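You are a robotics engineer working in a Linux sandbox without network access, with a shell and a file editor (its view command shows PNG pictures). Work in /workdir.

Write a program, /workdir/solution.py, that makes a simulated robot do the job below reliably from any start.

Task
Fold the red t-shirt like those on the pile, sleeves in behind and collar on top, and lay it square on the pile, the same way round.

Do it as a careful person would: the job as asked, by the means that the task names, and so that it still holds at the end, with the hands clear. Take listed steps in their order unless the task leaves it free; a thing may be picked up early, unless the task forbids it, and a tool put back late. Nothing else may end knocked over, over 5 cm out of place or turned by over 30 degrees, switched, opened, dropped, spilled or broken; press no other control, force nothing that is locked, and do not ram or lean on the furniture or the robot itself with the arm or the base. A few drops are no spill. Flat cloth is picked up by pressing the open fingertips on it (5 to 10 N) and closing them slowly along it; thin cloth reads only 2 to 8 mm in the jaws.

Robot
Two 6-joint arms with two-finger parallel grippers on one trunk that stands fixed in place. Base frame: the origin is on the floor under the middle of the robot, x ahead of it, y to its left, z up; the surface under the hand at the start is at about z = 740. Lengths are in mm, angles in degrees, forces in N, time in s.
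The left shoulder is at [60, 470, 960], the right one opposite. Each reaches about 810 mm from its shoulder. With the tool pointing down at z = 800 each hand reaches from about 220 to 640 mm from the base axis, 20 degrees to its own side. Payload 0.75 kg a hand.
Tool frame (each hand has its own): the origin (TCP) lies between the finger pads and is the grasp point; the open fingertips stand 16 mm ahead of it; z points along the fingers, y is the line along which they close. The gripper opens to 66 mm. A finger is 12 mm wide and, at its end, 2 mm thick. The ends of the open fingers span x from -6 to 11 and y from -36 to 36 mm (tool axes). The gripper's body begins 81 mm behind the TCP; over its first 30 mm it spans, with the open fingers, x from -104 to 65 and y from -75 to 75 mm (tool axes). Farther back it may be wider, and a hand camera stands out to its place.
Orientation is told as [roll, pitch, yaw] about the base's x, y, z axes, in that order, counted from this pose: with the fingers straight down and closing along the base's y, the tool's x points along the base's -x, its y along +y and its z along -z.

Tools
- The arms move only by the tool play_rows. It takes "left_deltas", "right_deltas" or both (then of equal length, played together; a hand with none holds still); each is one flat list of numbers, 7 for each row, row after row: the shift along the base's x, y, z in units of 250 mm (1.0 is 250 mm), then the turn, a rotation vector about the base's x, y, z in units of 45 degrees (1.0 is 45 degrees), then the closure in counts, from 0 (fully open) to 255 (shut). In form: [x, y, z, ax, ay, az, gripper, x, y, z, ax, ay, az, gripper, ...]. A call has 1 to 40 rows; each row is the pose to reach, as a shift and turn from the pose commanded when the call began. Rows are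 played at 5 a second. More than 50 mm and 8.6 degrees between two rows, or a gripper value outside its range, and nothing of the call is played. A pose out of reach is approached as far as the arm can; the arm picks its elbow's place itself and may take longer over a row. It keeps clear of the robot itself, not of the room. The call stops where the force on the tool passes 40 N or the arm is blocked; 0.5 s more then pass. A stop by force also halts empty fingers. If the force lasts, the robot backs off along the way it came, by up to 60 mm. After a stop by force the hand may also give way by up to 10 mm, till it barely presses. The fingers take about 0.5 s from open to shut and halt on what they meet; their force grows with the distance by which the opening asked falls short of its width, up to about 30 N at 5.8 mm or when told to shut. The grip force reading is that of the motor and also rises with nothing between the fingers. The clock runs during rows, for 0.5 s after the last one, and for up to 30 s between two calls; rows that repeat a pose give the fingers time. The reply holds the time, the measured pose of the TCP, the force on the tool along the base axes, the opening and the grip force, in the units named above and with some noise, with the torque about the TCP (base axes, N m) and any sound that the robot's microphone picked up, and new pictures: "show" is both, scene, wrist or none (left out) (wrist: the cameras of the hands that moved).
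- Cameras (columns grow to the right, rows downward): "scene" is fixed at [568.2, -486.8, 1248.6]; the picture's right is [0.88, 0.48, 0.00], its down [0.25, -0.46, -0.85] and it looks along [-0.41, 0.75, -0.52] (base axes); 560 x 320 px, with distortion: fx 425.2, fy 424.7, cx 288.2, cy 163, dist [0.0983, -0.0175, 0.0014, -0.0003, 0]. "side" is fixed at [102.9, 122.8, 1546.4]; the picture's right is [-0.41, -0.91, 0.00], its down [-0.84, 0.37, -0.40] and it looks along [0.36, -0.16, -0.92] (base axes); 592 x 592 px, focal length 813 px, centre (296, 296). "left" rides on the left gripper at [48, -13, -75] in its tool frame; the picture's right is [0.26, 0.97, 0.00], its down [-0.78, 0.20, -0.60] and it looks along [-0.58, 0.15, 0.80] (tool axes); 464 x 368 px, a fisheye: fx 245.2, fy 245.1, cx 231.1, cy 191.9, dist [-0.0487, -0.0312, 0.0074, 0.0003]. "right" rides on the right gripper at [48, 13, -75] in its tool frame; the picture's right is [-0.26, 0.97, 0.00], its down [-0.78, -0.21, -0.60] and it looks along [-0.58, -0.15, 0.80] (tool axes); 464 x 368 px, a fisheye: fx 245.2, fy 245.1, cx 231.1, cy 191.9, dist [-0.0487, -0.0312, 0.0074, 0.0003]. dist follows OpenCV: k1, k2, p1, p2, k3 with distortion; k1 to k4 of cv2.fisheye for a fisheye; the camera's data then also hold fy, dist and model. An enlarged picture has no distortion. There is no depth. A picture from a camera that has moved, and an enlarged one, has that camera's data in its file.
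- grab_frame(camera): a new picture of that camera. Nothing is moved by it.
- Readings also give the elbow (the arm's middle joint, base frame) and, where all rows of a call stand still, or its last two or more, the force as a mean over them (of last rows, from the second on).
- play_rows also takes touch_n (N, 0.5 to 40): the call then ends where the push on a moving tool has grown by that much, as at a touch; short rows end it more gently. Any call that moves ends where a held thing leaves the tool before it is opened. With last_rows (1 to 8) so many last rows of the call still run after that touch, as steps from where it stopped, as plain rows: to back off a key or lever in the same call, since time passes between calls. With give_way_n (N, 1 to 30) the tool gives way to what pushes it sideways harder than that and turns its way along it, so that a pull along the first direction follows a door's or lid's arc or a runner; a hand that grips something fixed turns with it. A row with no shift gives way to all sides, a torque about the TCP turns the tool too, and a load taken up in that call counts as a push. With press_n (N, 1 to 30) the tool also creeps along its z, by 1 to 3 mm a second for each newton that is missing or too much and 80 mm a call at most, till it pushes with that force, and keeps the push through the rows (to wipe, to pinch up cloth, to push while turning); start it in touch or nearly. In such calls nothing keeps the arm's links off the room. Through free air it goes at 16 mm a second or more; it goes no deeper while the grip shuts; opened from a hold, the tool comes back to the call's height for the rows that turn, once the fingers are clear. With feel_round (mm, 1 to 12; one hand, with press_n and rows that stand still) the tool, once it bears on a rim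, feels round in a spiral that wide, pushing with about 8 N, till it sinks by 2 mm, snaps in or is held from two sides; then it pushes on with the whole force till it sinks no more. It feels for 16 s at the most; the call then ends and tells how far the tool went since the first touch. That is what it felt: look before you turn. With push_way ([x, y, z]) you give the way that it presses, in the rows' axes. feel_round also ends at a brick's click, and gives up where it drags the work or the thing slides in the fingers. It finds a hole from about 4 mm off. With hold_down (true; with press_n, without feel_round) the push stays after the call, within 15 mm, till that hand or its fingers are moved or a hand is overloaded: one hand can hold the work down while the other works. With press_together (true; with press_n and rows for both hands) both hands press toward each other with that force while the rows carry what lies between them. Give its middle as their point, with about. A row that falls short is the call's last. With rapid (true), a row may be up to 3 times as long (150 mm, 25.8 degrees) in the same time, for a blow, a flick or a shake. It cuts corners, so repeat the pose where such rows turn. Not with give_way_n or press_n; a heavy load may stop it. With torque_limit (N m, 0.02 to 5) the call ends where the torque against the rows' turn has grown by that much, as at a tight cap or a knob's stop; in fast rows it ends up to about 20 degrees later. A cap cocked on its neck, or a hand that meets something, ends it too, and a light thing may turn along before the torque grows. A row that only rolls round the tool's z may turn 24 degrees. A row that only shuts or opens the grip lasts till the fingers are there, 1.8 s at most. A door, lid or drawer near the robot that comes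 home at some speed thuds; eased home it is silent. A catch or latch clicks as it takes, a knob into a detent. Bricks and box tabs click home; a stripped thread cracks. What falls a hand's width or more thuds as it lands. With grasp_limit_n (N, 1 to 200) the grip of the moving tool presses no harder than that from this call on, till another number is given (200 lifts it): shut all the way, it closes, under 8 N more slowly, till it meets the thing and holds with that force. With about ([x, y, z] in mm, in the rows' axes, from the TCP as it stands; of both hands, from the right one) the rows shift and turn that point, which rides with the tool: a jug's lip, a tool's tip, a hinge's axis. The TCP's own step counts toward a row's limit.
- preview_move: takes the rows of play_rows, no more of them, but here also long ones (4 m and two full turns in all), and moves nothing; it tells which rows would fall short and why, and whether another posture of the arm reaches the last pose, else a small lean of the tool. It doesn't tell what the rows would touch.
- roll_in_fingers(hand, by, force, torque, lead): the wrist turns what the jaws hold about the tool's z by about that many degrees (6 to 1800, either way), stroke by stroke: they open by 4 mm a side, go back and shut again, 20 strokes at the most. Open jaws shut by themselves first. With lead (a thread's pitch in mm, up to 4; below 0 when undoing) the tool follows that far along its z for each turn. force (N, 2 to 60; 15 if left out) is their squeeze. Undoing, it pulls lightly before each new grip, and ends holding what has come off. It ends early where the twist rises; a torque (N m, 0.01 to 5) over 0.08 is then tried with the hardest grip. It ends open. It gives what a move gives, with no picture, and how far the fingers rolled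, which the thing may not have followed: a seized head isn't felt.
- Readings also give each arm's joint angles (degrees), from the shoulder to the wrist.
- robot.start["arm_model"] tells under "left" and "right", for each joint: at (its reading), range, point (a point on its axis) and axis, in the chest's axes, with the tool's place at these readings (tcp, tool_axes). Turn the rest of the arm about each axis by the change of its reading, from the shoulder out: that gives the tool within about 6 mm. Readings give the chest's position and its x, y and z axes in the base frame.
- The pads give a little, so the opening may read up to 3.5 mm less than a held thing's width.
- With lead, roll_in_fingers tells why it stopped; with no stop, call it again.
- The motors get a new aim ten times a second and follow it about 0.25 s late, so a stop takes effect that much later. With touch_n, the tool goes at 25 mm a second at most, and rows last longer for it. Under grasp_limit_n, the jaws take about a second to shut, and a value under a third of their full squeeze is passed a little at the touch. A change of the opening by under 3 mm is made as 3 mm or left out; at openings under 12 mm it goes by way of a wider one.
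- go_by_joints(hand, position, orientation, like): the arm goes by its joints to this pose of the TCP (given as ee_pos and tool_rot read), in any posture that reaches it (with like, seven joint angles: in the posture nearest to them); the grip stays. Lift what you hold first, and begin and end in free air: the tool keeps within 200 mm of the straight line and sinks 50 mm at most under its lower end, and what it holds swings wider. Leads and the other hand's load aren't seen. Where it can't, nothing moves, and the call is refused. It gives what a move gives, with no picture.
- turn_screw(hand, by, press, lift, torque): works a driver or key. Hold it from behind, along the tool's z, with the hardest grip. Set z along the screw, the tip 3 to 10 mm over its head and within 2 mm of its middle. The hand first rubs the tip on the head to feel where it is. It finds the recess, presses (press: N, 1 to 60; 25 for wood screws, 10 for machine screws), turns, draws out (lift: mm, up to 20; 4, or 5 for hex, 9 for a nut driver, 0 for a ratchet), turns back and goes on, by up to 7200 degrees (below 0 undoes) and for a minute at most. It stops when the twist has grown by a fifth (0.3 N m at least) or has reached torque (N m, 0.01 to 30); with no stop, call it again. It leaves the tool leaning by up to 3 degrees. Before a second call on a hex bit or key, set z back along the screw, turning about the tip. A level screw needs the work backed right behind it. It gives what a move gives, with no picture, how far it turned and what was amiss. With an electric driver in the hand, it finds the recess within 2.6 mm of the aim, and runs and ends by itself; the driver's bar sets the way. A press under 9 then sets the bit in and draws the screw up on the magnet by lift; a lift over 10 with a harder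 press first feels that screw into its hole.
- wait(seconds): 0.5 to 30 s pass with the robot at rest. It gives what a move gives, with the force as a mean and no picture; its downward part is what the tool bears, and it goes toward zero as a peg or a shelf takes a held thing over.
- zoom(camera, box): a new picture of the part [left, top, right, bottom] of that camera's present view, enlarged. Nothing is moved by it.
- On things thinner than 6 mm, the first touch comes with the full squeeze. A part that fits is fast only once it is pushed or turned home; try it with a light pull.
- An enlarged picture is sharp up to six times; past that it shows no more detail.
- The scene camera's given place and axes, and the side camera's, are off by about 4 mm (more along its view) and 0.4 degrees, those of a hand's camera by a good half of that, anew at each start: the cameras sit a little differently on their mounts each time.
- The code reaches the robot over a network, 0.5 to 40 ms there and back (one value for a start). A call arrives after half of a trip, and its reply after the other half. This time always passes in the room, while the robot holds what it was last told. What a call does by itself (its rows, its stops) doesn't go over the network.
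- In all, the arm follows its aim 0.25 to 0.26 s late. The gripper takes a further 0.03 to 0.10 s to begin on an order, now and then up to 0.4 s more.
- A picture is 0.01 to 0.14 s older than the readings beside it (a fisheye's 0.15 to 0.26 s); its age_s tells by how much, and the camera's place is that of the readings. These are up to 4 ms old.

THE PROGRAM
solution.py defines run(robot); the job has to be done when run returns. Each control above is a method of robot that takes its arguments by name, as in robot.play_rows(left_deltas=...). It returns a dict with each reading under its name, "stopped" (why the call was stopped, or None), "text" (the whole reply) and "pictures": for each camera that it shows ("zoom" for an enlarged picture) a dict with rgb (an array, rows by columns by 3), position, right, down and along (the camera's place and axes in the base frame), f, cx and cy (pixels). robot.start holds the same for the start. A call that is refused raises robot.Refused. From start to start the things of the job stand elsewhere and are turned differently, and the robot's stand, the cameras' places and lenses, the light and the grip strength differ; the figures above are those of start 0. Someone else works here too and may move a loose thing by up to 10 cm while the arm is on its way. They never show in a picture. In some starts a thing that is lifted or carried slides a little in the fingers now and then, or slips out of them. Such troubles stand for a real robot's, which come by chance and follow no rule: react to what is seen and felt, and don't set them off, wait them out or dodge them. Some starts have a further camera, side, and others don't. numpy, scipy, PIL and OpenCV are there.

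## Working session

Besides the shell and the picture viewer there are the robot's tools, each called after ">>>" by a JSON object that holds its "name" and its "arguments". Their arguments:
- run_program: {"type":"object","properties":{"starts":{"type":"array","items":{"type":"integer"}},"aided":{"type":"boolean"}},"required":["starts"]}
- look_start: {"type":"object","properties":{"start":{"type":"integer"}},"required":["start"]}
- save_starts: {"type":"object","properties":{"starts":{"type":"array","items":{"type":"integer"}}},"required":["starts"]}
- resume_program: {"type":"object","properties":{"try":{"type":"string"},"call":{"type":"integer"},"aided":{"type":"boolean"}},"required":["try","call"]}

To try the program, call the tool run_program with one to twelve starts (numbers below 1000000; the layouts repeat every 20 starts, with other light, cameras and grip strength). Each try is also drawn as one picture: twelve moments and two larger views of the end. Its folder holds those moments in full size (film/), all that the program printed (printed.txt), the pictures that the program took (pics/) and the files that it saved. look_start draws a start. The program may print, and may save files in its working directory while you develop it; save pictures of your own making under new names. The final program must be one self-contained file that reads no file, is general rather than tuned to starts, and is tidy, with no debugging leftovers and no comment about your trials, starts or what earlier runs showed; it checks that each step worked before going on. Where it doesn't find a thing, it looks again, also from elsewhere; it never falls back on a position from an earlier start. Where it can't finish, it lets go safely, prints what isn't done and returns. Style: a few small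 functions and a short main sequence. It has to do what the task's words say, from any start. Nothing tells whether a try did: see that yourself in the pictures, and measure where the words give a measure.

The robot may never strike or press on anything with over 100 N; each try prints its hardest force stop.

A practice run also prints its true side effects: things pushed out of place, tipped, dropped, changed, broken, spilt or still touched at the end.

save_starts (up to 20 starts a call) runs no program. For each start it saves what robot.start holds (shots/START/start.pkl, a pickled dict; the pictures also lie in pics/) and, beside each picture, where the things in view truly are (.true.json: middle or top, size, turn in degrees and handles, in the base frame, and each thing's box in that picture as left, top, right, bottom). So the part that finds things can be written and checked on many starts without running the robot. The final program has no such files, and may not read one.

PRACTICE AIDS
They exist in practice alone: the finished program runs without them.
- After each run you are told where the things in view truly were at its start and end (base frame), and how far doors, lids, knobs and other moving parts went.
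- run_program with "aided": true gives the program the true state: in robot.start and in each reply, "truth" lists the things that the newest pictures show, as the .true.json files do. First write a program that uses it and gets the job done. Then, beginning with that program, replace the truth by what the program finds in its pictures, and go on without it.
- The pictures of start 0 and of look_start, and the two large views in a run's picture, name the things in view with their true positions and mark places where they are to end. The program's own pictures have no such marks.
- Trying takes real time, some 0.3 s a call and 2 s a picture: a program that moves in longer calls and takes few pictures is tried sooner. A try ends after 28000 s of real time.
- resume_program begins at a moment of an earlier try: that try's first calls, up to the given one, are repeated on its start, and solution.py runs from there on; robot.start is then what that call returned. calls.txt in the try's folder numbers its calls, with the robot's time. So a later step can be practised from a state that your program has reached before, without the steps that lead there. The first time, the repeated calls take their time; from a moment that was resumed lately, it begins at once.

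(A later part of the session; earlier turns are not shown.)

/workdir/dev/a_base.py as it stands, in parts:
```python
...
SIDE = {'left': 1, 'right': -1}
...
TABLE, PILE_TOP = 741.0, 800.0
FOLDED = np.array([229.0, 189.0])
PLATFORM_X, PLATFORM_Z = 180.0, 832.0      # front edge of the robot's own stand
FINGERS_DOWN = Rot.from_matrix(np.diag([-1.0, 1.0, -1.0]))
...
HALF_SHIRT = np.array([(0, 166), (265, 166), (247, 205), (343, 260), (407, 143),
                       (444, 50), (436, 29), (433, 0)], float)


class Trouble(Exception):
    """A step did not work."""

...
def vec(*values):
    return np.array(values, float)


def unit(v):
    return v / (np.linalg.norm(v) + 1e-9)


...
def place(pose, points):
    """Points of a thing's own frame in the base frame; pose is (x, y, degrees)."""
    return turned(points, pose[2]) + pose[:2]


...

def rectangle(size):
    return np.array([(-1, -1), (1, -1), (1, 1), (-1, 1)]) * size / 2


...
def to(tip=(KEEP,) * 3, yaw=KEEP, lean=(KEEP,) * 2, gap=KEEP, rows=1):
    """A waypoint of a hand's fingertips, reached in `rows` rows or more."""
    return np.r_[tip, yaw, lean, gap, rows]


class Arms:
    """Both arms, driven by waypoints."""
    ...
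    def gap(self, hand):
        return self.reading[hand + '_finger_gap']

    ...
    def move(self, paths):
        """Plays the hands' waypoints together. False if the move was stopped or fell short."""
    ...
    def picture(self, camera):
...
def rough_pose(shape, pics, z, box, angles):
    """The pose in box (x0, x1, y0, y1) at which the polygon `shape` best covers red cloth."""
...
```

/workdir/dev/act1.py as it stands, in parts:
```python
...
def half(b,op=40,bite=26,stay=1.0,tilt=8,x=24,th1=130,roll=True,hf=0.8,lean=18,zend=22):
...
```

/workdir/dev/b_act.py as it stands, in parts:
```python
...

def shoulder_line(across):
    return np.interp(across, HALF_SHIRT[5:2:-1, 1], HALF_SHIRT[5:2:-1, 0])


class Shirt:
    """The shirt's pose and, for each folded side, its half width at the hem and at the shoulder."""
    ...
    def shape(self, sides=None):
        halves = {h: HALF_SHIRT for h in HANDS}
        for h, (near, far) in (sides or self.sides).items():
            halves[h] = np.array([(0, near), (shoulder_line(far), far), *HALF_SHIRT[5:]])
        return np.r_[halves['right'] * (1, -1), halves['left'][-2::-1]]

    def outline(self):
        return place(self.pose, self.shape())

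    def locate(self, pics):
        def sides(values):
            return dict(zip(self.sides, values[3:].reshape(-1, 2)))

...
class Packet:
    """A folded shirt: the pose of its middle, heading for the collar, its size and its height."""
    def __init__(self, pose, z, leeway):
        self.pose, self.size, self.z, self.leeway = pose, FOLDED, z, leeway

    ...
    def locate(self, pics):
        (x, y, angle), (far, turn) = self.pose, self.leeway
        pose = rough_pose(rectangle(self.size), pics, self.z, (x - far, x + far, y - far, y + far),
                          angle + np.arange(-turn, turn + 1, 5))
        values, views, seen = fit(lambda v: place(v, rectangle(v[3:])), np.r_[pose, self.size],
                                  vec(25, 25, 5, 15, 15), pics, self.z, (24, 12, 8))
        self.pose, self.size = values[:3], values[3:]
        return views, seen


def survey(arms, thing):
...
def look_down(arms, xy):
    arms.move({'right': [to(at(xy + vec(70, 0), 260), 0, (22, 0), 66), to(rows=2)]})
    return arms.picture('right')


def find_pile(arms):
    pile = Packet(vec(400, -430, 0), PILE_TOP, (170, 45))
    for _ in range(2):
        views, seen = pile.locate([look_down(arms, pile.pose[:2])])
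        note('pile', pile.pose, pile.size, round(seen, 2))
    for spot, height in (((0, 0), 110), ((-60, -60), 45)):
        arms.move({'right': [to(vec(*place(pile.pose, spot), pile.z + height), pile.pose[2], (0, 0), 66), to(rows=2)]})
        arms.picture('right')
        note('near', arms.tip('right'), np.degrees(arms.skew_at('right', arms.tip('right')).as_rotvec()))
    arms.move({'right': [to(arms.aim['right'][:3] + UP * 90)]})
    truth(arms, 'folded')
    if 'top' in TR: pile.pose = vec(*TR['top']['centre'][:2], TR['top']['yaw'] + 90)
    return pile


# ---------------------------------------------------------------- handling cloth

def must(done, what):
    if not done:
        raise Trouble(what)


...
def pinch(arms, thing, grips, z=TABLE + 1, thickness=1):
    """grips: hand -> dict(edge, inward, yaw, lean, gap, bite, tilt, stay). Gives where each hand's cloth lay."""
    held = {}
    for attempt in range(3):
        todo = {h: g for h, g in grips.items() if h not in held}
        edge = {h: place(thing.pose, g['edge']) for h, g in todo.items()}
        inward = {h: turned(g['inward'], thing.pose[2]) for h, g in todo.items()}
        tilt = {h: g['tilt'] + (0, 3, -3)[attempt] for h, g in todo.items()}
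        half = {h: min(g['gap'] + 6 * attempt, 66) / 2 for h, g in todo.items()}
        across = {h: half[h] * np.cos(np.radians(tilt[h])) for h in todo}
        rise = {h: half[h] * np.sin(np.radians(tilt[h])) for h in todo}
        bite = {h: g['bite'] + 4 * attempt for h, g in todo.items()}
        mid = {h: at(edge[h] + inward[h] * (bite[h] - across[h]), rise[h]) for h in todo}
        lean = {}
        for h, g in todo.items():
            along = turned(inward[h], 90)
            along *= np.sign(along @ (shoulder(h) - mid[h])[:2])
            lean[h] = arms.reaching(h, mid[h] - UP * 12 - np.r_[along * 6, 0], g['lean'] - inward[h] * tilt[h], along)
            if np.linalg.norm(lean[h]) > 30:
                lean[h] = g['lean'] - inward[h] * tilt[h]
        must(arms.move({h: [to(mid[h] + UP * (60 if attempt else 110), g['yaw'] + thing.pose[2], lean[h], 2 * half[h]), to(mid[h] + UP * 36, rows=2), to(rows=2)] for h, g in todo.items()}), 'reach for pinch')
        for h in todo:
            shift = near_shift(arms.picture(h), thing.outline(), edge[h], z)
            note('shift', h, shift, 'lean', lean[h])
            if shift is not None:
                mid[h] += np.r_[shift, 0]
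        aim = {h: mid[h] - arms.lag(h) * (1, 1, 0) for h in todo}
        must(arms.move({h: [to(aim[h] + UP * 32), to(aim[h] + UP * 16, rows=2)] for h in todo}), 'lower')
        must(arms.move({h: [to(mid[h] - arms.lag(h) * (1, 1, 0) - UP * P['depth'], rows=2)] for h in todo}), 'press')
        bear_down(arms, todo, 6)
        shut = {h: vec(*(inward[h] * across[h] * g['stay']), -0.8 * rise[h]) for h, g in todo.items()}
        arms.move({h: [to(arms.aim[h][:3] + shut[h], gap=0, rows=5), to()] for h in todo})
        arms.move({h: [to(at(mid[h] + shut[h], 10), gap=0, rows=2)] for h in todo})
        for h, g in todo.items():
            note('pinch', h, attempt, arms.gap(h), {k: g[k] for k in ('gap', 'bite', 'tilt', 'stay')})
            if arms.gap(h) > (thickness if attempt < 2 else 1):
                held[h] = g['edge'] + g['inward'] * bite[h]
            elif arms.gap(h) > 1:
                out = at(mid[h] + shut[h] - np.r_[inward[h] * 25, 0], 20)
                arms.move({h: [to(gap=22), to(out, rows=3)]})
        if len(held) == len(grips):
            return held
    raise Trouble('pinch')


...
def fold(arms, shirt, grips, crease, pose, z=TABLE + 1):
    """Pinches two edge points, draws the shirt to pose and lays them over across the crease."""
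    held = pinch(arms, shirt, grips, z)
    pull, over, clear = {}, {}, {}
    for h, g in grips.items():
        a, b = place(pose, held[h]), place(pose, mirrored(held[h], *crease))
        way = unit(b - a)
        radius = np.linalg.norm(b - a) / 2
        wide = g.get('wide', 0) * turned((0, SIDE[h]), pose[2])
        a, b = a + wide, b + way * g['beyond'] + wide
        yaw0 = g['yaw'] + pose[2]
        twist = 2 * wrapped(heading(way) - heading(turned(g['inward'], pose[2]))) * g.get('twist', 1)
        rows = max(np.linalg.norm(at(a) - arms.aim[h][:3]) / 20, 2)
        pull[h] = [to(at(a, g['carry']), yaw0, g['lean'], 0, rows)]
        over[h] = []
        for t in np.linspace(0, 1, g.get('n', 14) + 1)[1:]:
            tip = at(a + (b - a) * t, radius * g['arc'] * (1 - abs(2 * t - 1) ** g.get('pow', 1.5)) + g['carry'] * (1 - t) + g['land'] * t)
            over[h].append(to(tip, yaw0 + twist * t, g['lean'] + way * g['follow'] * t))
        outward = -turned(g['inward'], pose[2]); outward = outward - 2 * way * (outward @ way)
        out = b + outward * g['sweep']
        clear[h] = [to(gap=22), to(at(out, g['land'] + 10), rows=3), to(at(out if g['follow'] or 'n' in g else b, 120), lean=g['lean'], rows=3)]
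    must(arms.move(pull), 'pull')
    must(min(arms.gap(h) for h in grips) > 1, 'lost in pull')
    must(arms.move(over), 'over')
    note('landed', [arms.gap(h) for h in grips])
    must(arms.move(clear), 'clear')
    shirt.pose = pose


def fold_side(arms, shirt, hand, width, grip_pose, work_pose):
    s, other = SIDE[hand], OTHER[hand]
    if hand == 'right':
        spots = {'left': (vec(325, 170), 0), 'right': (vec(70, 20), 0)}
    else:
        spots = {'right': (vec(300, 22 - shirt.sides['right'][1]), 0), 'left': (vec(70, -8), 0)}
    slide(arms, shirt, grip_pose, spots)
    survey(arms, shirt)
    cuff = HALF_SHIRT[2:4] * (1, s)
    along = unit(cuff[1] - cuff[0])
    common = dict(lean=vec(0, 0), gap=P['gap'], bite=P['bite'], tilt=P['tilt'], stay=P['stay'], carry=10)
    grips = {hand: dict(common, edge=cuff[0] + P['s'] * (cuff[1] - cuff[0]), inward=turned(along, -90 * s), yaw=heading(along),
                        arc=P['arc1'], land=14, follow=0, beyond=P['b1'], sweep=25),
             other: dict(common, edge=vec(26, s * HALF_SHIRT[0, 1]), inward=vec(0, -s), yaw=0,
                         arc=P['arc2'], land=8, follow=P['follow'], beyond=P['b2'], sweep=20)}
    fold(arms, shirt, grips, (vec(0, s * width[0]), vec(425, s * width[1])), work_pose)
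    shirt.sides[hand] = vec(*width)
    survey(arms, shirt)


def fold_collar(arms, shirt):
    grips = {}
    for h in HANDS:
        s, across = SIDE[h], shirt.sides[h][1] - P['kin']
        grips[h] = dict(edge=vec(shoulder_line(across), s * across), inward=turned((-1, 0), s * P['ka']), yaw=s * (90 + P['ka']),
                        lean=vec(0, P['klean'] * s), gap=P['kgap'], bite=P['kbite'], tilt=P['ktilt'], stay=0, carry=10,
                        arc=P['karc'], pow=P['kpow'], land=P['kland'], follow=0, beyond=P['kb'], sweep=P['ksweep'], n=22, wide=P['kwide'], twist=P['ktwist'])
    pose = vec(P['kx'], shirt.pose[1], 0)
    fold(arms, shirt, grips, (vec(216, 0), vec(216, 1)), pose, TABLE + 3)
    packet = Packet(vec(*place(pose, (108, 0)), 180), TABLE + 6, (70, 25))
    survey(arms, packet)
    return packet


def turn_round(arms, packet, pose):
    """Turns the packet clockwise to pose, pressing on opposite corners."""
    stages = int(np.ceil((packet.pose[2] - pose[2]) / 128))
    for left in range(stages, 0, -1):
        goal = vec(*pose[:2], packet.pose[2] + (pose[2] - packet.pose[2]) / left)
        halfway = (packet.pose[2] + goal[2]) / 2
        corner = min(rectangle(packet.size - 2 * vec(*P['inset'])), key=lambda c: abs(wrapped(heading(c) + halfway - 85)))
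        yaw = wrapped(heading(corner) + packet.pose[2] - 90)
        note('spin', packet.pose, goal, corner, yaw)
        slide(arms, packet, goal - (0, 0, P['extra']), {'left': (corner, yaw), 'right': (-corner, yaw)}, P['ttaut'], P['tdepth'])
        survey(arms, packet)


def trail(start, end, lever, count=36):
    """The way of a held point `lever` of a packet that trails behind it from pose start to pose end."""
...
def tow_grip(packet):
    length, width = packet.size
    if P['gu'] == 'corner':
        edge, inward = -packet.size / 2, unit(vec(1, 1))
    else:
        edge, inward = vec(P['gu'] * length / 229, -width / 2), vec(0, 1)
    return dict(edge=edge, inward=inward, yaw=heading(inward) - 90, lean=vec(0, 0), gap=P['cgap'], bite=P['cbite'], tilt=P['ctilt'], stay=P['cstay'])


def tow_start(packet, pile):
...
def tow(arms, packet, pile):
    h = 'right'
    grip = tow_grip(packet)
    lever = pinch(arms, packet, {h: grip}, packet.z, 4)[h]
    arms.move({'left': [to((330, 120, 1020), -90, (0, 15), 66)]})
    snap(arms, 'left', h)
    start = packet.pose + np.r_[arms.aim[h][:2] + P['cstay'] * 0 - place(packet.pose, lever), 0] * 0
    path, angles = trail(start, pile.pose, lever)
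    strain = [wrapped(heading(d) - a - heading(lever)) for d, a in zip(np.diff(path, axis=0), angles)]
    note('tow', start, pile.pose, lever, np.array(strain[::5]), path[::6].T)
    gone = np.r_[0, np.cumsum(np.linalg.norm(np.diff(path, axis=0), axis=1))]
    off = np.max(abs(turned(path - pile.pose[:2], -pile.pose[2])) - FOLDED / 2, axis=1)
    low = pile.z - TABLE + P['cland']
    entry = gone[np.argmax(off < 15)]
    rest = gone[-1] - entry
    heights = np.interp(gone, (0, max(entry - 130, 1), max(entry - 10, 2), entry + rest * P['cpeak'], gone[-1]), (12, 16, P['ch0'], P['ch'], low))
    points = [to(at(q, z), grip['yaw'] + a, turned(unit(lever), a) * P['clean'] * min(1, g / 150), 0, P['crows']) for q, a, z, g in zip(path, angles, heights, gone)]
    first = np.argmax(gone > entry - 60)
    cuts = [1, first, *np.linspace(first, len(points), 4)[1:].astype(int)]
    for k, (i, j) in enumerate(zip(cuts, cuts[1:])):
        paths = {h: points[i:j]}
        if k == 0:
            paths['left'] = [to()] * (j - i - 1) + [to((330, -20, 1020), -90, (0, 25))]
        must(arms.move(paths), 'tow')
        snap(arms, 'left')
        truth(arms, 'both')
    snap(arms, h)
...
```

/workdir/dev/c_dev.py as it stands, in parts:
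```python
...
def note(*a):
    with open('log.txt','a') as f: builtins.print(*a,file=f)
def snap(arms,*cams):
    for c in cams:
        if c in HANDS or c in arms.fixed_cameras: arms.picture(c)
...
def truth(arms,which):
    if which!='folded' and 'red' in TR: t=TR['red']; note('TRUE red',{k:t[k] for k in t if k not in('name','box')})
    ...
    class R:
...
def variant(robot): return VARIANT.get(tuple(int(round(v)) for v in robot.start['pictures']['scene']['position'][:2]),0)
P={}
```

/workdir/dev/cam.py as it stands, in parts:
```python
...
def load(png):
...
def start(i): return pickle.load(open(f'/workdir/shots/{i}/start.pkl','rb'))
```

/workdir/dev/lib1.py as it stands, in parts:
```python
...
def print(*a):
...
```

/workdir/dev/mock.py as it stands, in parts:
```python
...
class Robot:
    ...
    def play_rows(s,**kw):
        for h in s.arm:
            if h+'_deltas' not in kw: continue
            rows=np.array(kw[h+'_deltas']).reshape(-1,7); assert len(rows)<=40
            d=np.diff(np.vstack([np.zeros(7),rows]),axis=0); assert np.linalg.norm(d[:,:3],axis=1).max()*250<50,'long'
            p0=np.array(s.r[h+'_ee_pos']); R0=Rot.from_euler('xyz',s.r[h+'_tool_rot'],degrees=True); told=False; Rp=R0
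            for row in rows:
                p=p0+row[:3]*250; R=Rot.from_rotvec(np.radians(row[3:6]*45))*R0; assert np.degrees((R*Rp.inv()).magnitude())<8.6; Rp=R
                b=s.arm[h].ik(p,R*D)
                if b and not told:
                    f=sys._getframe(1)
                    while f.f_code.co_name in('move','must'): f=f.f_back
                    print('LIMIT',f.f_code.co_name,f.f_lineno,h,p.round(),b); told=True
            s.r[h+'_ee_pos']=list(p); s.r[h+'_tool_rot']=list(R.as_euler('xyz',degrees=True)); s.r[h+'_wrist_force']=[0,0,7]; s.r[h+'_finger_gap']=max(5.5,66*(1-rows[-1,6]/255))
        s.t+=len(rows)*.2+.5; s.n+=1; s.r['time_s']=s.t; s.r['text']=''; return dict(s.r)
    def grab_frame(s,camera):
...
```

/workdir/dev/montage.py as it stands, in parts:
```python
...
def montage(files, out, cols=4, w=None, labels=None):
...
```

View /workdir/runs/012_start29/film.png

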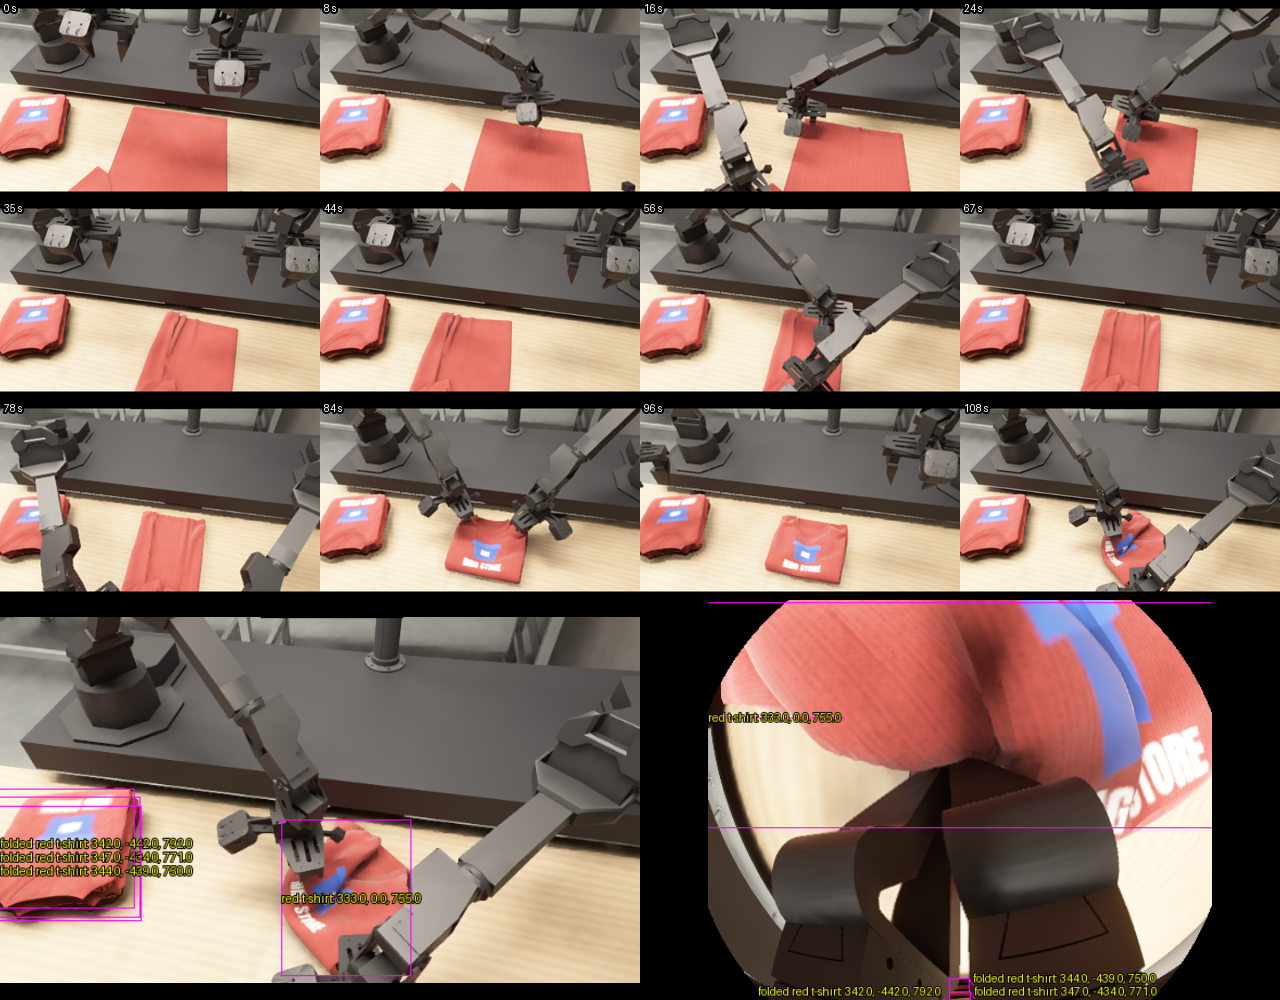

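```bash
cd /workdir/dev; for s in 1 59 13 11; do grep "TRUE red" ../runs/012_start$s/log.txt | tail -1; done; grep "TRUE red" ../runs/012_start13/log.txt | sed -E "s/.*('top_z.*)/\1/" | head -8; python3 - <<'EOF'
from PIL import Image
ims=[Image.open(f'/workdir/runs/012_start{s}/film.png').crop((0,600,1280,1000)) for s in (1,59)]
M=Image.new('RGB',(1280,800)); [M.paste(i,(0,400*k)) for k,i in enumerate(ims)]; M.save('m1.png')
EOF
```

```text
TRUE red {'centre': [373.0, -444.0, 814.0], 'corners': [[495.0, -544.0, 795.0], [490.0, -341.0, 789.0], [277.0, -364.0, 812.0], [287.0, -546.0, 823.0]], 'top_z': 848.0, 'own_corners': [[495.0, -394.0, 807.0], [487.0, -514.0, 821.0], [370.0, -437.0, 808.0], [344.0, -396.0, 811.0]], 'lies_open': 0.32, 'neck': [467.0, -433.0, 809.0]}
TRUE red {'centre': [374.0, -421.0, 810.0], 'corners': [[522.0, -361.0, 787.0], [343.0, -297.0, 773.0], [263.0, -499.0, 816.0], [454.0, -562.0, 783.0]], 'top_z': 841.0, 'own_corners': [[513.0, -397.0, 806.0], [467.0, -529.0, 807.0], [381.0, -431.0, 807.0], [347.0, -315.0, 764.0]], 'lies_open': 0.34, 'neck': [468.0, -446.0, 808.0]}
TRUE red {'centre': [372.0, -428.0, 808.0], 'corners': [[506.0, -451.0, 811.0], [446.0, -297.0, 765.0], [253.0, -380.0, 777.0], [328.0, -564.0, 814.0]], 'top_z': 840.0, 'own_corners': [[458.0, -331.0, 788.0], [506.0, -451.0, 811.0], [402.0, -457.0, 807.0], [332.0, -393.0, 813.0]], 'lies_open': 0.31, 'neck': [458.0, -392.0, 809.0]}
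TRUE red {'centre': [372.0, -432.0, 809.0], 'corners': [[526.0, -470.0, 805.0], [438.0, -301.0, 779.0], [254.0, -410.0, 788.0], [353.0, -563.0, 812.0]], 'top_z': 837.0, 'own_corners': [[452.0, -339.0, 812.0], [499.0, -422.0, 813.0], [352.0, -437.0, 807.0], [275.0, -380.0, 775.0]], 'lies_open': 0.3, 'neck': [457.0, -377.0, 810.0]}
'top_z': 748.0, 'own_corners': [[189.0, -167.0, 742.0], [190.0, 166.0, 742.0], [536.0, 252.0, 743.0], [536.0, -253.0, 743.0]], 'lies_open': 1.0, 'neck': [624.0, 0.0, 742.0]}
'top_z': 750.0, 'own_corners': [[228.0, -46.0, 742.0], [233.0, 278.0, 742.0], [581.0, 364.0, 743.0], [570.0, -140.0, 742.0]], 'lies_open': 1.0, 'neck': [662.0, 110.0, 742.0]}
'top_z': 770.0, 'own_corners': [[211.0, -14.0, 756.0], [205.0, 175.0, 742.0], [551.0, 259.0, 742.0], [541.0, 56.0, 761.0]], 'lies_open': 0.76, 'neck': [633.0, 5.0, 742.0]}
'top_z': 770.0, 'own_corners': [[236.0, -143.0, 756.0], [217.0, 45.0, 742.0], [562.0, 147.0, 742.0], [553.0, -61.0, 762.0]], 'lies_open': 0.77, 'neck': [650.0, -105.0, 742.0]}
'top_z': 769.0, 'own_corners': [[207.0, -58.0, 752.0], [202.0, 25.0, 759.0], [534.0, -51.0, 760.0], [522.0, 11.0, 758.0]], 'lies_open': 0.56, 'neck': [627.0, -11.0, 742.0]}
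'top_z': 784.0, 'own_corners': [[240.0, -78.0, 750.0], [236.0, 47.0, 762.0], [338.0, 11.0, 744.0], [380.0, -69.0, 755.0]], 'lies_open': 0.32, 'neck': [256.0, -26.0, 748.0]}
'top_z': 777.0, 'own_corners': [[372.0, 78.0, 750.0], [498.0, 86.0, 756.0], [466.0, -16.0, 744.0], [388.0, -63.0, 756.0]], 'lies_open': 0.32, 'neck': [419.0, 61.0, 746.0]}
'top_z': 777.0, 'own_corners': [[535.0, 38.0, 750.0], [549.0, -86.0, 756.0], [443.0, -60.0, 745.0], [392.0, 13.0, 755.0]], 'lies_open': 0.33, 'neck': [517.0, -13.0, 746.0]}
```

View /workdir/dev/m1.png

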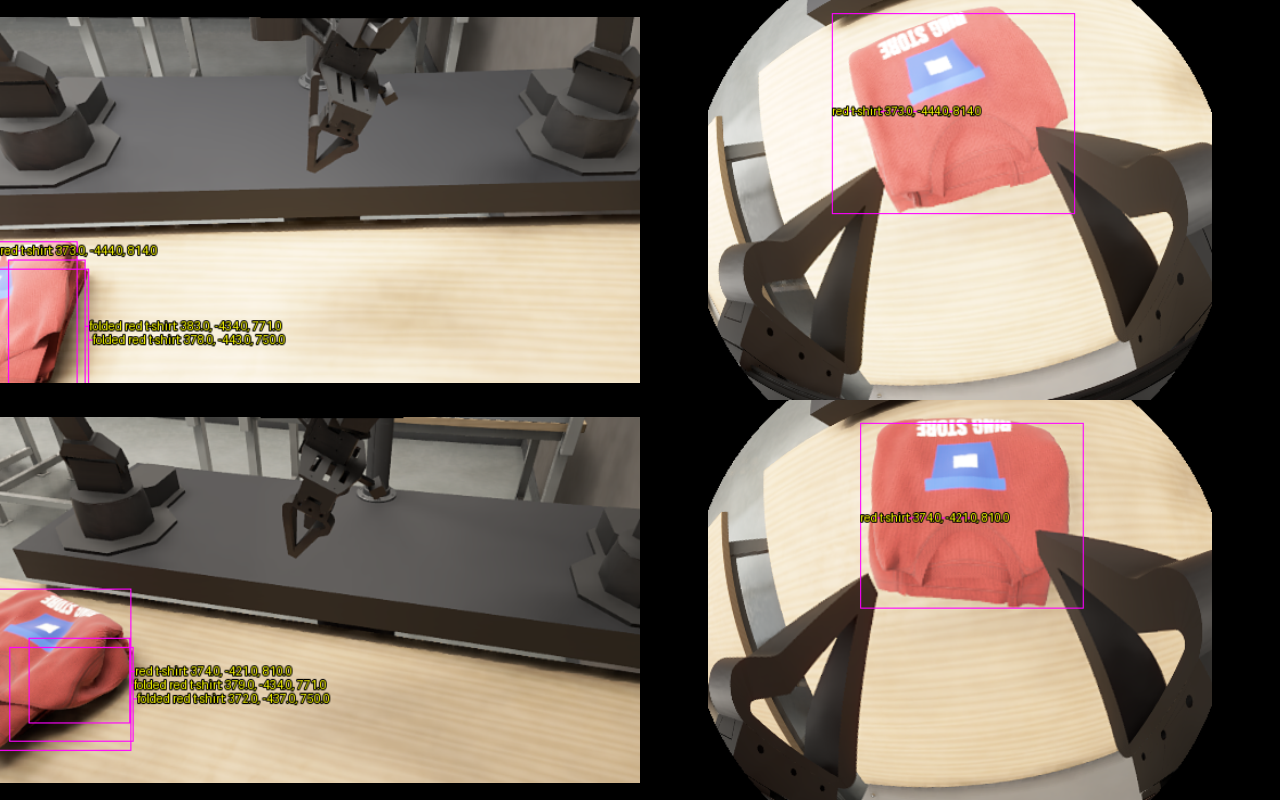

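```bash
cd /workdir/dev; cat > tc.py <<'EOF'
import sys,re,ast,numpy as np
np.set_printoptions(precision=0,suppress=True,linewidth=200)
run=sys.argv[1]
def frame(a,b,A,B):
    # rigid map taking a,b (world) to A,B (shirt frame)
    t=np.arctan2(*(B-A)[::-1])-np.arctan2(*(b-a)[::-1]); R=np.array([[np.cos(t),-np.sin(t)],[np.sin(t),np.cos(t)]])
    return lambda p:(p-(a+b)/2)@R.T+(A+B)/2
for st in sys.argv[2:]:
    T=[ast.literal_eval(l[9:]) for l in open(f'/workdir/runs/{run}_start{st}/log.txt') if l.startswith('TRUE red')]
    out=[]
    for k in (1,2,3):
        c=np.array(T[k]['own_corners'])[:,:2]; f=frame(c[1],c[2],np.array([0,166.]),np.array([346,252.]))
        out.append(f"hem{f(c[0])} slv{f(c[3])} neck{f(np.array(T[k]['neck'][:2]))}")
    c=np.array(T[4]['own_corners'])[:,:2]-T[4]['neck'][:2]
    print(st.rjust(3),' | '.join(out),'| strip y',c[:,1],[int(t['top_z']) for t in T[:7]])
EOF
python3 tc.py 012 19 59 119 139 39 1 11 13 17 29 24 14
python3 - <<'EOF'
s=open('/workdir/dev/mock.py').read()
if 'ROWS' not in s:
    s=s.replace("s.t+=len(rows)*.2+.5;","os.environ.get('ROWS') and print(sys._getframe(3).f_code.co_name,len(rows),end='; '); s.t+=len(rows)*.2+.5;")
    open('/workdir/dev/mock.py','w').write(s)
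EOF
ROWS=1 python3 mock.py 59
```

```text
 19 hem[  -2. -164.] slv[ 342. -252.] neck[431.  -1.] | hem[  9. -26.] slv[325.  22.] neck[427.  -3.] | hem[ 11. -34.] slv[328.  23.] neck[428.  -2.] | strip y [-51.  34. -40.   4.] [748, 748, 769, 769, 774, 785, 781]
 59 hem[   0. -164.] slv[ 343. -251.] neck[433.  -0.] | hem[  2. -27.] slv[354.  26.] neck[428.  -3.] | hem[  3. -37.] slv[348.  20.] neck[424.  -4.] | strip y [-45.  62. -37.  18.] [748, 748, 766, 762, 768, 789, 783]
119 hem[  -5. -159.] slv[ 337. -253.] neck[429.  -2.] | hem[ 11. -29.] slv[335.  26.] neck[429.  -2.] | hem[ 12. -36.] slv[334.  25.] neck[428.  -2.] | strip y [-45.  50. -42.  10.] [748, 749, 767, 767, 770]
139 hem[  -5. -160.] slv[ 338. -253.] neck[429.  -1.] | hem[  8. -33.] slv[344.  53.] neck[430.  -1.] | hem[ 10. -41.] slv[343.  51.] neck[429.  -2.] | strip y [-42.  50. -36.  46.] [748, 748, 762, 762, 766, 782, 777]
 39 hem[  -6. -157.] slv[ 337. -253.] neck[429.  -2.] | hem[ 12. -24.] slv[328.  19.] neck[429.  -2.] | hem[ 13. -33.] slv[326.  16.] neck[428.  -3.] | strip y [-53.  57. -38.  -6.] [748, 751, 770, 771, 772, 781, 778]
  1 hem[  -6. -156.] slv[ 336. -252.] neck[428.  -1.] | hem[  1. -22.] slv[331.  48.] neck[428.  -2.] | hem[  2. -27.] slv[324.  44.] neck[425.  -3.] | strip y [-52.  55. -50.  27.] [748, 752, 770, 767, 767, 790, 779]
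 11 hem[  -7. -154.] slv[ 336. -252.] neck[428.  -2.] | hem[  6. -23.] slv[343.  50.] neck[428.  -1.] | hem[  5. -34.] slv[337.  47.] neck[425.  -3.] | strip y [-71.  41. -45.  39.] [748, 753, 764, 764, 783, 792, 791]
 13 hem[  -6. -158.] slv[ 337. -252.] neck[428.  -2.] | hem[  7. -23.] slv[337.  49.] neck[429.  -2.] | hem[  9. -23.] slv[329.  45.] neck[424.  -3.] | strip y [-47.  36. -40.  22.] [748, 750, 770, 770, 769, 784, 777]
 17 hem[  -7. -156.] slv[ 336. -252.] neck[428.  -2.] | hem[ -2. -31.] slv[330.  30.] neck[427.  -3.] | hem[ -0. -26.] slv[320.  27.] neck[422.  -4.] | strip y [-64.  34. -56.  13.] [748, 752, 765, 764, 767]
 29 hem[  -7. -153.] slv[ 335. -252.] neck[428.  -1.] | hem[ -1. -41.] slv[322.  47.] neck[424.   4.] | hem[  1. -45.] slv[314.  42.] neck[422.  -4.] | strip y [-60.  61. -14.  28.] [748, 753, 769, 762, 770, 779]
 24 hem[  -8. -153.] slv[ 335. -252.] neck[427.  -1.] | hem[  3. -29.] slv[330.  45.] neck[427.  -3.] | hem[  7. -31.] slv[322.  40.] neck[421.  -5.] | strip y [-65.  48. -23.  32.] [748, 753, 761, 759, 776, 796, 795]
 14 hem[  -5. -160.] slv[ 338. -253.] neck[429.  -2.] | hem[  7. -30.] slv[345.  55.] neck[430.  -0.] | hem[  8. -29.] slv[342.  51.] neck[428.  -1.] | strip y [-57.  29. -31.  43.] [748, 750, 767, 765, 780, 784, 781]
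survey 5; slide 24; survey 11; pinch 11; pinch 3; pinch 2; pinch 6; pinch 2; fold 5; fold 14; fold 10; survey 12; slide 24; survey 11; pinch 11; pinch 3; pinch 2; pinch 6; pinch 2; fold 5; fold 14; fold 10; survey 12; pinch 23; pinch 3; pinch 2; pinch 6; pinch 2; fold 2; fold 22; fold 7; survey 11; look_down 9; look_down 3; find_pile 6; find_pile 5; find_pile 3; slide 32; survey 8; pinch 18; pinch 3; pinch 2; pinch 6; pinch 2; tow 11; tow 24; tow 5; tow 5; tow 6; tow 8; look_down 11; 59 time 116 calls 99 pile [ 374. -435.  -18.]
```

```bash
cd /workdir/dev; cat > t5.py <<'EOF'
import glob,json,sys,re
from cam import *; from montage import montage
from scipy.spatial.transform import Rotation as Rot
G={}; exec(open('a_base.py').read()+open('b_act.py').read(),G)
np.set_printoptions(precision=1,suppress=True)
ims=[];L=[]
for st in [19,59,1,11,13,29,24,14]:
    d=f'/workdir/runs/012_start{st}/'; k=sorted(glob.glob(d+'pics/*_side.png'))[6][-12:-9]
    fs=[f for f in sorted(glob.glob(d+'pics/*_right.png')) if f.split('/')[-1][:3]>k][:4]
    log=open(d+'log.txt').read(); near=re.findall(r'near \[(.*?)\] \[(.*?)\]',log)
    t=re.search(r'TRUE top \[(.*?)\] (\S+)',log); true=np.array([*eval('['+t.group(1)+']')[:2],float(t.group(2))])
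    for f,(tip,sk) in zip(fs[2:],near):
        p=load(f)
        for k in('position','right','down','along'): p[k]=np.array(p[k])
        p['tip']=np.array(tip.split(),float); p['hand']='right'; p=G['moved_camera'](p,np.r_[0,0,0,np.radians(np.array(sk.split(),float))]); p['map']=G['cloth_map'](p['rgb'])
        im=p['rgb'].copy(); q=G['rim'](G['place'](true,G['rectangle'](G['FOLDED'])),spacing=4)[0]; u,v=G['pixels'](p,np.c_[q,np.full(len(q),792)])
        for a,b in zip(u,v): cv2.circle(im,(int(a),int(b)),1,(0,120,255),-1)
        ims.append(im); L.append(f'{st}')
    p=load(fs[1]); ims.insert(len(ims)-2,p['rgb']); L.append(f'{st}')
montage(ims[:18],'m1.png',6,265,L)
EOF
python3 t5.py
```

```text
(no output)
```

View /workdir/dev/m1.png

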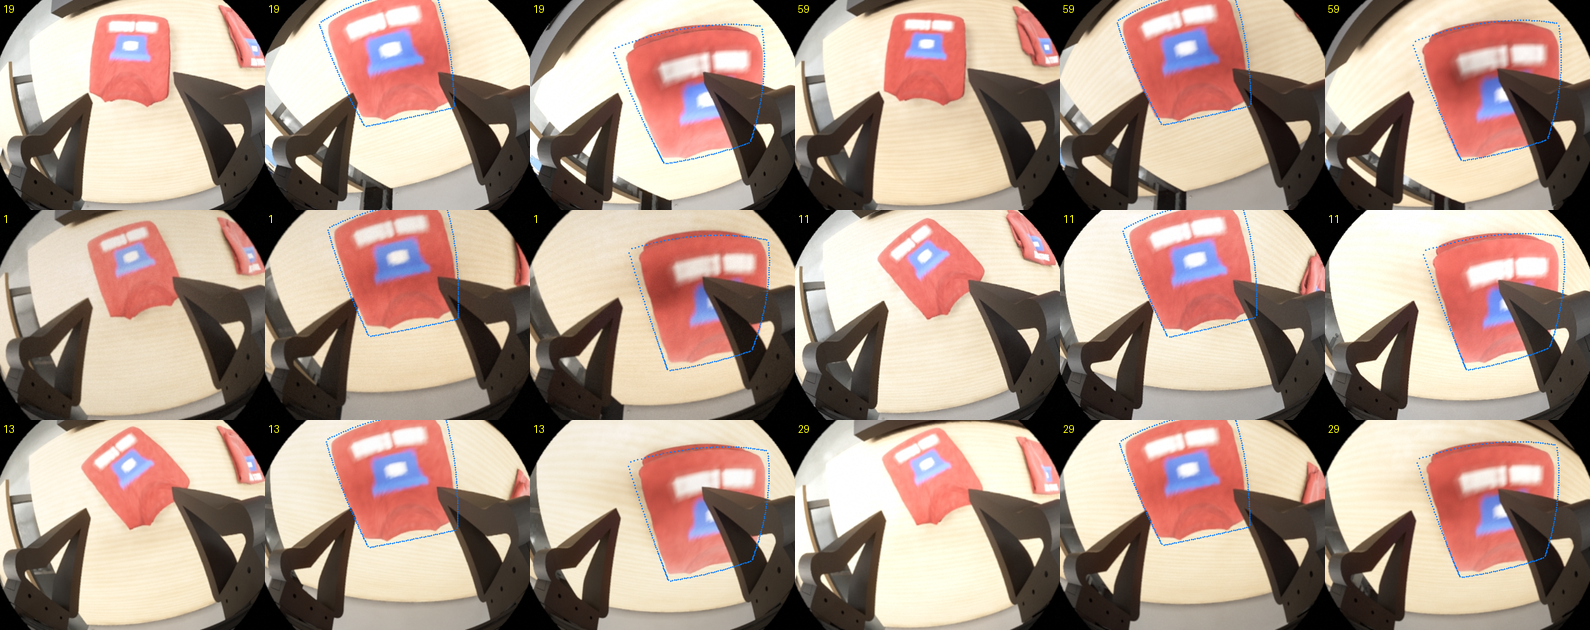

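```bash
cd /workdir/dev; python3 - <<'EOF'
s=open('a_base.py').read()
s=s.replace("FOLDED = np.array([229.0, 189.0])\n","")
s=s.replace("""(444, 50), (436, 29), (433, 0)], float)
""","""(444, 50), (436, 29), (433, 0)], float)
# The same for a folded one, from its middle, and its length and width.
HALF_FOLDED = np.array([(-114.5, 84), (92, 94.5), (114.5, 48), (106, 28), (103, 0)])
FOLDED = np.array([229.0, 189.0])
""")
s=s.replace('''def rectangle(size):
    return np.array([(-1, -1), (1, -1), (1, 1), (-1, 1)]) * size / 2
''','''def joined(right, left):
    """A counter-clockwise outline from its two halves."""
    return np.r_[right * (1, -1), left[-2::-1]]
''')
open('a_base.py','w').write(s)
s=open('b_act.py').read()
s=s.replace("return np.r_[halves['right'] * (1, -1), halves['left'][-2::-1]]","return joined(halves['right'], halves['left'])")
s=s.replace('''    def outline(self):
        return place(self.pose, rectangle(self.size))
''','''    @staticmethod
    def shape(size):
        return joined(HALF_FOLDED, HALF_FOLDED) * size / FOLDED

    def outline(self):
        return place(self.pose, self.shape(self.size))
''').replace("rough_pose(rectangle(self.size)","rough_pose(self.shape(self.size)").replace("place(v, rectangle(v[3:]))","place(v, self.shape(v[3:]))")
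open('b_act.py','w').write(s)
EOF
cat > t5.py <<'EOF'
import glob,json,sys,re
from cam import *
G={}; exec(open('a_base.py').read()+open('b_act.py').read(),G)
np.set_printoptions(precision=0,suppress=True,linewidth=200)
for st in [19,59,139,39,1,11,13,29,24,14]:
    d=f'/workdir/runs/012_start{st}/'; k=sorted(glob.glob(d+'pics/*_side.png'))[6][-12:-9]
    fs=[f for f in sorted(glob.glob(d+'pics/*_right.png')) if f.split('/')[-1][:3]>k][:4]
    log=open(d+'log.txt').read(); near=re.findall(r'near \[(.*?)\] \[(.*?)\]',log)
    t=re.search(r'TRUE top \[(.*?)\] (\S+)',log); true=np.array([*eval('['+t.group(1)+']')[:2],float(t.group(2))]); ps=[]
    for f,(tip,sk) in zip(fs[1:],[near[0]]+near):
        p=load(f)
        for k in('position','right','down','along'): p[k]=np.array(p[k])
        p['tip']=np.array(tip.split(),float) if ps else p['position']-[-10,0,100]; p['hand']='right'; p=G['moved_camera'](p,np.r_[0,0,0,np.radians(np.array(sk.split(),float))]); p['map']=G['cloth_map'](p['rgb']); ps.append(p)
    out=[]
    for use in ([0],[1],[2],[1,2],[0,1,2]):
        pile=G['Packet'](true+[10,-10,3],790.,(40,10)); v,seen=pile.locate([ps[i] for i in use]); e=pile.pose-true; e[:2]=G['turned'](e[:2],-true[2])
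        out.append(f'{e}{pile.size}{seen:.1f}')
    print(st,' '.join(out))
EOF
python3 t5.py
```

```text
19 [ 4.  7. -0.][217. 189.]1.0 [ 2. -4. -0.][219. 191.]0.7 [-1. -2. -0.][228. 192.]0.7 [-2. -3. -0.][219. 191.]0.9 [-1. -1. -0.][219. 191.]1.0
59 [ 6.  1. -1.][220. 192.]1.0 [ 1. -7. -1.][223. 195.]0.7 [-0. -2. -1.][230. 196.]0.7 [-1. -4. -1.][224. 195.]0.9 [-1. -4. -1.][223. 194.]1.0
139 [ 5.  1. -0.][219. 191.]1.0 [ 2. -6. -0.][221. 194.]0.7 [-1. -0. -0.][228. 194.]0.7 [-1. -3. -1.][222. 194.]0.9 [-1. -2. -0.][221. 193.]1.0
39 [ 5.  4. -0.][216. 188.]1.0 [ 3. -3.  0.][218. 190.]0.7 [ 0. -1. -0.][225. 191.]0.8 [-1. -2. -1.][218. 190.]0.9 [-0. -1. -1.][218. 189.]1.0
1 [ 1. -7.  2.][216. 187.]0.9 [-2. -5.  2.][217. 189.]0.7 [-9.  2.  2.][224. 190.]0.7 [-6. -1.  1.][218. 189.]0.9 [-5. -2.  1.][218. 188.]1.0
11 [  3. -10.   2.][214. 185.]1.0 [ 3. -5.  2.][218. 190.]0.7 [-4. -3. -1.][222. 189.]0.7 [-3. -4. -0.][217. 190.]0.9 [-3. -4.  0.][216. 187.]1.0
13 [ 2. -6.  1.][218. 188.]1.0 [-1. -5.  2.][219. 191.]0.7 [-5. -1.  1.][225. 188.]0.7 [-5. -2.  1.][219. 190.]0.9 [-4. -3.  1.][219. 190.]1.0
29 [ 7. -3.  0.][215. 185.]1.0 [ 1. -5.  1.][221. 192.]0.7 [-3. -2. -0.][225. 191.]0.7 [-3. -3. -0.][220. 192.]0.9 [-2. -3. -0.][218. 189.]1.0
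24 [ 6. -2.  1.][216. 189.]1.0 [ 2. -4.  1.][218. 191.]0.7 [-2. -1.  0.][224. 190.]0.7 [-2. -2. -0.][218. 190.]0.9 [-1. -2.  0.][218. 190.]1.0
14 [10. -5.  0.][216. 188.]1.0 [ 2.  0. -2.][216. 189.]0.7 [ 3. -1. -3.][222. 190.]0.8 [ 1. -0. -2.][217. 189.]0.9 [ 2. -0. -2.][217. 188.]1.0
```

```bash
cd /workdir/dev; python3 - <<'EOF'
from cam import start
print([(i,'side' in start(i)['pictures']) for i in list(range(32))+[79,99,159,179]])
s=open('b_act.py').read()
def rep(a,b):
    global s
    assert a in s,a
    s=s.replace(a,b)
rep("halves[h] = np.array([(0, near), (shoulder_line(far), far), *HALF_SHIRT[5:]])","halves[h] = np.array([(0, near), folded_corner(far), *HALF_SHIRT[5:]])")
rep('''def shoulder_line(across):
    return np.interp(across, HALF_SHIRT[5:2:-1, 1], HALF_SHIRT[5:2:-1, 0])
''','''def folded_corner(across):
    """Where a side's crease meets the shoulder, which the fold draws down a little."""
    return vec(np.interp(across, HALF_SHIRT[5:2:-1, 1], HALF_SHIRT[5:2:-1, 0]) - 9, across)
''')
rep("self.pose, self.size, self.z, self.leeway = pose, FOLDED, z, leeway","self.pose, self.size, self.z, self.leeway = pose, vec(*FOLDED, 0), z, leeway")
rep("return joined(HALF_FOLDED, HALF_FOLDED) * size / FOLDED","half = HALF_FOLDED * size[:2] / FOLDED\n        half[0, 1] += size[2]\n        return joined(half, half)")
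rep("vec(25, 25, 5, 15, 15)","vec(25, 25, 5, 15, 15, 8)")
a=s.index("def find_pile"); b=s.index("# ---------------------------------------------------------------- handling")
s=s[:a]+'''def find_pile(arms):
    pile = Packet(vec(400, -430, 0), PILE_TOP - 11, (170, 45))
    pics = [look_down(arms, pile.pose[:2])]
    views, seen = pile.locate(pics)
    note('pile', pile.pose, pile.size, round(seen, 2))
    pile.leeway = (40, 10)
    for spot, height in (((-60, -60), 50), ((0, 0), 120)):
        arms.move({'right': [to(vec(*place(pile.pose, spot), PILE_TOP + height), pile.pose[2], (0, 0), 66), to(rows=2)]})
        pics.append(arms.picture('right'))
    views, seen = pile.locate(pics)
    note('pile', pile.pose, pile.size, round(seen, 2))
    truth(arms, 'folded')
    return pile


'''+s[b:]
rep("""            if np.linalg.norm(lean[h]) > 30:
                lean[h] = g['lean'] - inward[h] * tilt[h]
""","")
rep("    held = {}\n","    held, shifts = {}, {}\n")
rep("""            if shift is not None:
                mid[h] += np.r_[shift, 0]
""","""            shifts[h] = vec(0, 0) if shift is None else shift
            mid[h] += np.r_[shifts[h], 0]
""")
rep("            return held\n","            return held, shifts\n")
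rep("held = pinch(arms, shirt, grips, z)","held, shifts = pinch(arms, shirt, grips, z)")
rep("a, b = a + wide, b + way * g['beyond'] + wide","a, b = a + wide + shifts[h], b + way * g['beyond'] + wide + shifts[h] * g['keep']")
rep("    must(min(arms.gap(h) for h in grips) > 1, 'lost in pull')\n","    must(min(arms.gap(h) for h in grips) > 1, 'lost in pull')\n    snap(arms, 'side') if 0 else None\n")
rep("    must(arms.move(over), 'over')\n","""    if 'n' in g:
        cut = int(g['n'] * 0.68)
        must(arms.move({h: p[:cut] for h, p in over.items()}), 'over')
        snap(arms, 'scene')
        over = {h: p[cut:] for h, p in over.items()}
    must(arms.move(over), 'over')
""")
rep("""lean=vec(0, 0), gap=P['gap'], bite=P['bite'], tilt=P['tilt'], stay=P['stay'], carry=10)""","""lean=vec(0, 0), gap=P['gap'], bite=P['bite'], tilt=P['tilt'], stay=P['stay'], carry=14, keep=P['keep'])""")
rep("arc=P['arc1'], land=14,","arc=P['arc1'], land=P['land1'] + 5 * len(shirt.sides),")
rep("arc=P['arc2'], land=8, follow=P['follow'], beyond=P['b2'], sweep=20)","arc=P['arc2'], land=P['land2'], follow=P['follow'], beyond=P['b2'], sweep=P['sweep2'], gap=P['gap2'], bite=P['bite2'])")
rep("""        spots = {'right': (vec(300, 22 - shirt.sides['right'][1]), 0), 'left': (vec(70, -8), 0)}""","""        spots = {'right': (vec(*P['spot2']), 0), 'left': (vec(70, -8), 0)}""")
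rep("spots = {'left': (vec(325, 170), 0), 'right': (vec(70, 20), 0)}","spots = {'left': (vec(*P['spot1'][0]), 0), 'right': (vec(*P['spot1'][1]), 0)} if P['spot1'][0][0] > 200 else {'left': (vec(*P['spot1'][0]), 0), 'right': (vec(*P['spot1'][1]), 0)}")
rep("""        s, across = SIDE[h], shirt.sides[h][1] - P['kin']
        grips[h] = dict(edge=vec(shoulder_line(across), s * across),""","""        s = SIDE[h]
        grips[h] = dict(edge=folded_corner(shirt.sides[h][1]) * (1, s),""")
rep("yaw=s * (90 + P['ka']),","yaw=s * (90 + P['ka']), keep=P['kkeep'],")
rep("tilt=P['ktilt'], stay=0, carry=10,","tilt=P['ktilt'], stay=P['kstay'], carry=18,")
rep("follow=0, beyond=P['kb']","follow=0, out=P['kout'], beyond=P['kb']")
rep("g['lean'] + way * g['follow'] * t))","g['lean'] + (way * g['follow'] + vec(0, SIDE[h] * g.get('out', 0))) * t))")
rep("corner = min(rectangle(packet.size - 2 * vec(*P['inset'])),","corner = min(np.array([(-1, -1), (1, -1), (1, 1), (-1, 1)]) * (packet.size[:2] / 2 - P['inset']) - (6, 0),")
rep("{'left': (corner, yaw), 'right': (-corner, yaw)}","{'left': (corner, yaw), 'right': (-corner - (12, 0), yaw)}")
a=s.index("    length, width = packet.size"); b=s.index("    return dict(edge=edge, inward=inward, yaw=heading")
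s=s[:a]+"    edge, inward = packet.shape(packet.size)[0], unit(vec(1, 1))\n"+s[b:]
rep("lever = pinch(arms, packet, {h: grip}, packet.z, 4)[h]","lever = pinch(arms, packet, {h: grip}, packet.z, 4)[0][h]")
rep("    start = packet.pose + np.r_[arms.aim[h][:2] + P['cstay'] * 0 - place(packet.pose, lever), 0] * 0\n    path, angles = trail(start, pile.pose, lever)",
    "    start = packet.pose\n    path, angles = trail(start, vec(*place(pile.pose, unit(lever) * P['cb']), pile.pose[2]), lever)")
rep("low = pile.z - TABLE + P['cland']","low = PILE_TOP - TABLE + P['cland']")
rep("cuts = [1, first, *np.linspace(first, len(points), 4)[1:].astype(int)]","cuts = [1, first, *np.linspace(first, len(points), 3)[1:].astype(int)]")
open('b_act.py','w').write(s)
EOF
cat > e10.py <<'EOF'
BASE=dict(depth=7,gap=38,bite=24,gap2=38,bite2=24,tilt=4,stay=0,s=0.55,arc1=0.65,arc2=0.8,b1=-4,b2=-2,follow=15,spin=5,land1=19,land2=16,sweep2=20,keep=1,w=85,
  spot1=((325,170),(70,20)),spot2=(300,-62),
  ka=45,klean=0,kgap=50,kbite=36,ktilt=8,kstay=0.7,karc=0.85,kpow=1.3,kland=24,kb=24,ksweep=24,kwide=2,ktwist=1,kx=245,kkeep=0.5,kout=15,
  inset=(38,34),extra=3,ttaut=3,tdepth=0,wheel=15,least=52,cb=4,
  cgap=58,cbite=44,ctilt=12,cstay=0.3,ch0=90,ch=125,cpeak=0.5,cland=14,clean=15,crows=1)
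BASE['from']=(430,-20)
S1=dict(follow=40,sweep2=30,land2=14); S2=dict(s=0.7,follow=30,spot2=(228,-5)); S3=dict(gap2=32,bite2=18,s=0.4,spot2=(320,-10),spot1=((325,170),(70,75)))
LOW=dict(karc=0.35,kpow=2); MID=dict(karc=0.58,kpow=1.7); BIG=dict(kgap=60,kbite=46); SMALL=dict(kgap=42,kbite=28)
VAR=[dict(),
 dict(S1,**LOW,ch=100,clean=0),
 dict(S2,**MID,ch=150,clean=30),
 dict(S3,**BIG,cgap=66,cbite=54),
 dict(LOW,**BIG,cstay=0.8),
 dict(S1,**MID,kstay=0,cgap=50,cbite=36),
 dict(S2,**SMALL,kout=30,clean=40),
 dict(S3,**LOW,kstay=1,ktwist=0.5),
 dict(MID,**BIG,kstay=1,stay=0.5),
 dict(S1,ktwist=0.5,kland=34,cland=24),
 dict(S2,**LOW,**SMALL,kwide=-3),
 dict(S3,**MID,kwide=7,ch=150)]
def run(robot):
    P.update(BASE); P.update(VAR[variant(robot)]); note(VAR[variant(robot)])
    arms,shirt=Arms(robot),Shirt()
    try:
        survey(arms,shirt); W=P['w']
        fold_side(arms,shirt,'right',(W,W),vec(228,106,0),vec(205,0,0))
        r=shirt.sides['right']; w=np.clip(2*W+4-r[:2],W-5,W+6)
        fold_side(arms,shirt,'left',w,vec(230,-106,0),vec(205,0,0))
        packet=fold_collar(arms,shirt)
        pile=find_pile(arms)
        turn_round(arms,packet,tow_start(packet,pile))
        tow(arms,packet,pile)
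    except Trouble as e: note('ABORT',e); print('ABORT',e)
    except Exception: note(traceback.format_exc()); print('CRASH')
EOF
```

```text
[(0, True), (1, True), (2, True), (3, True), (4, True), (5, True), (6, True), (7, True), (8, True), (9, True), (10, True), (11, True), (12, True), (13, True), (14, True), (15, True), (16, True), (17, True), (18, True), (19, True), (20, True), (21, True), (22, True), (23, True), (24, True), (25, True), (26, True), (27, True), (28, True), (29, True), (30, True), (31, True), (79, True), (99, True), (159, True), (179, True)]
```

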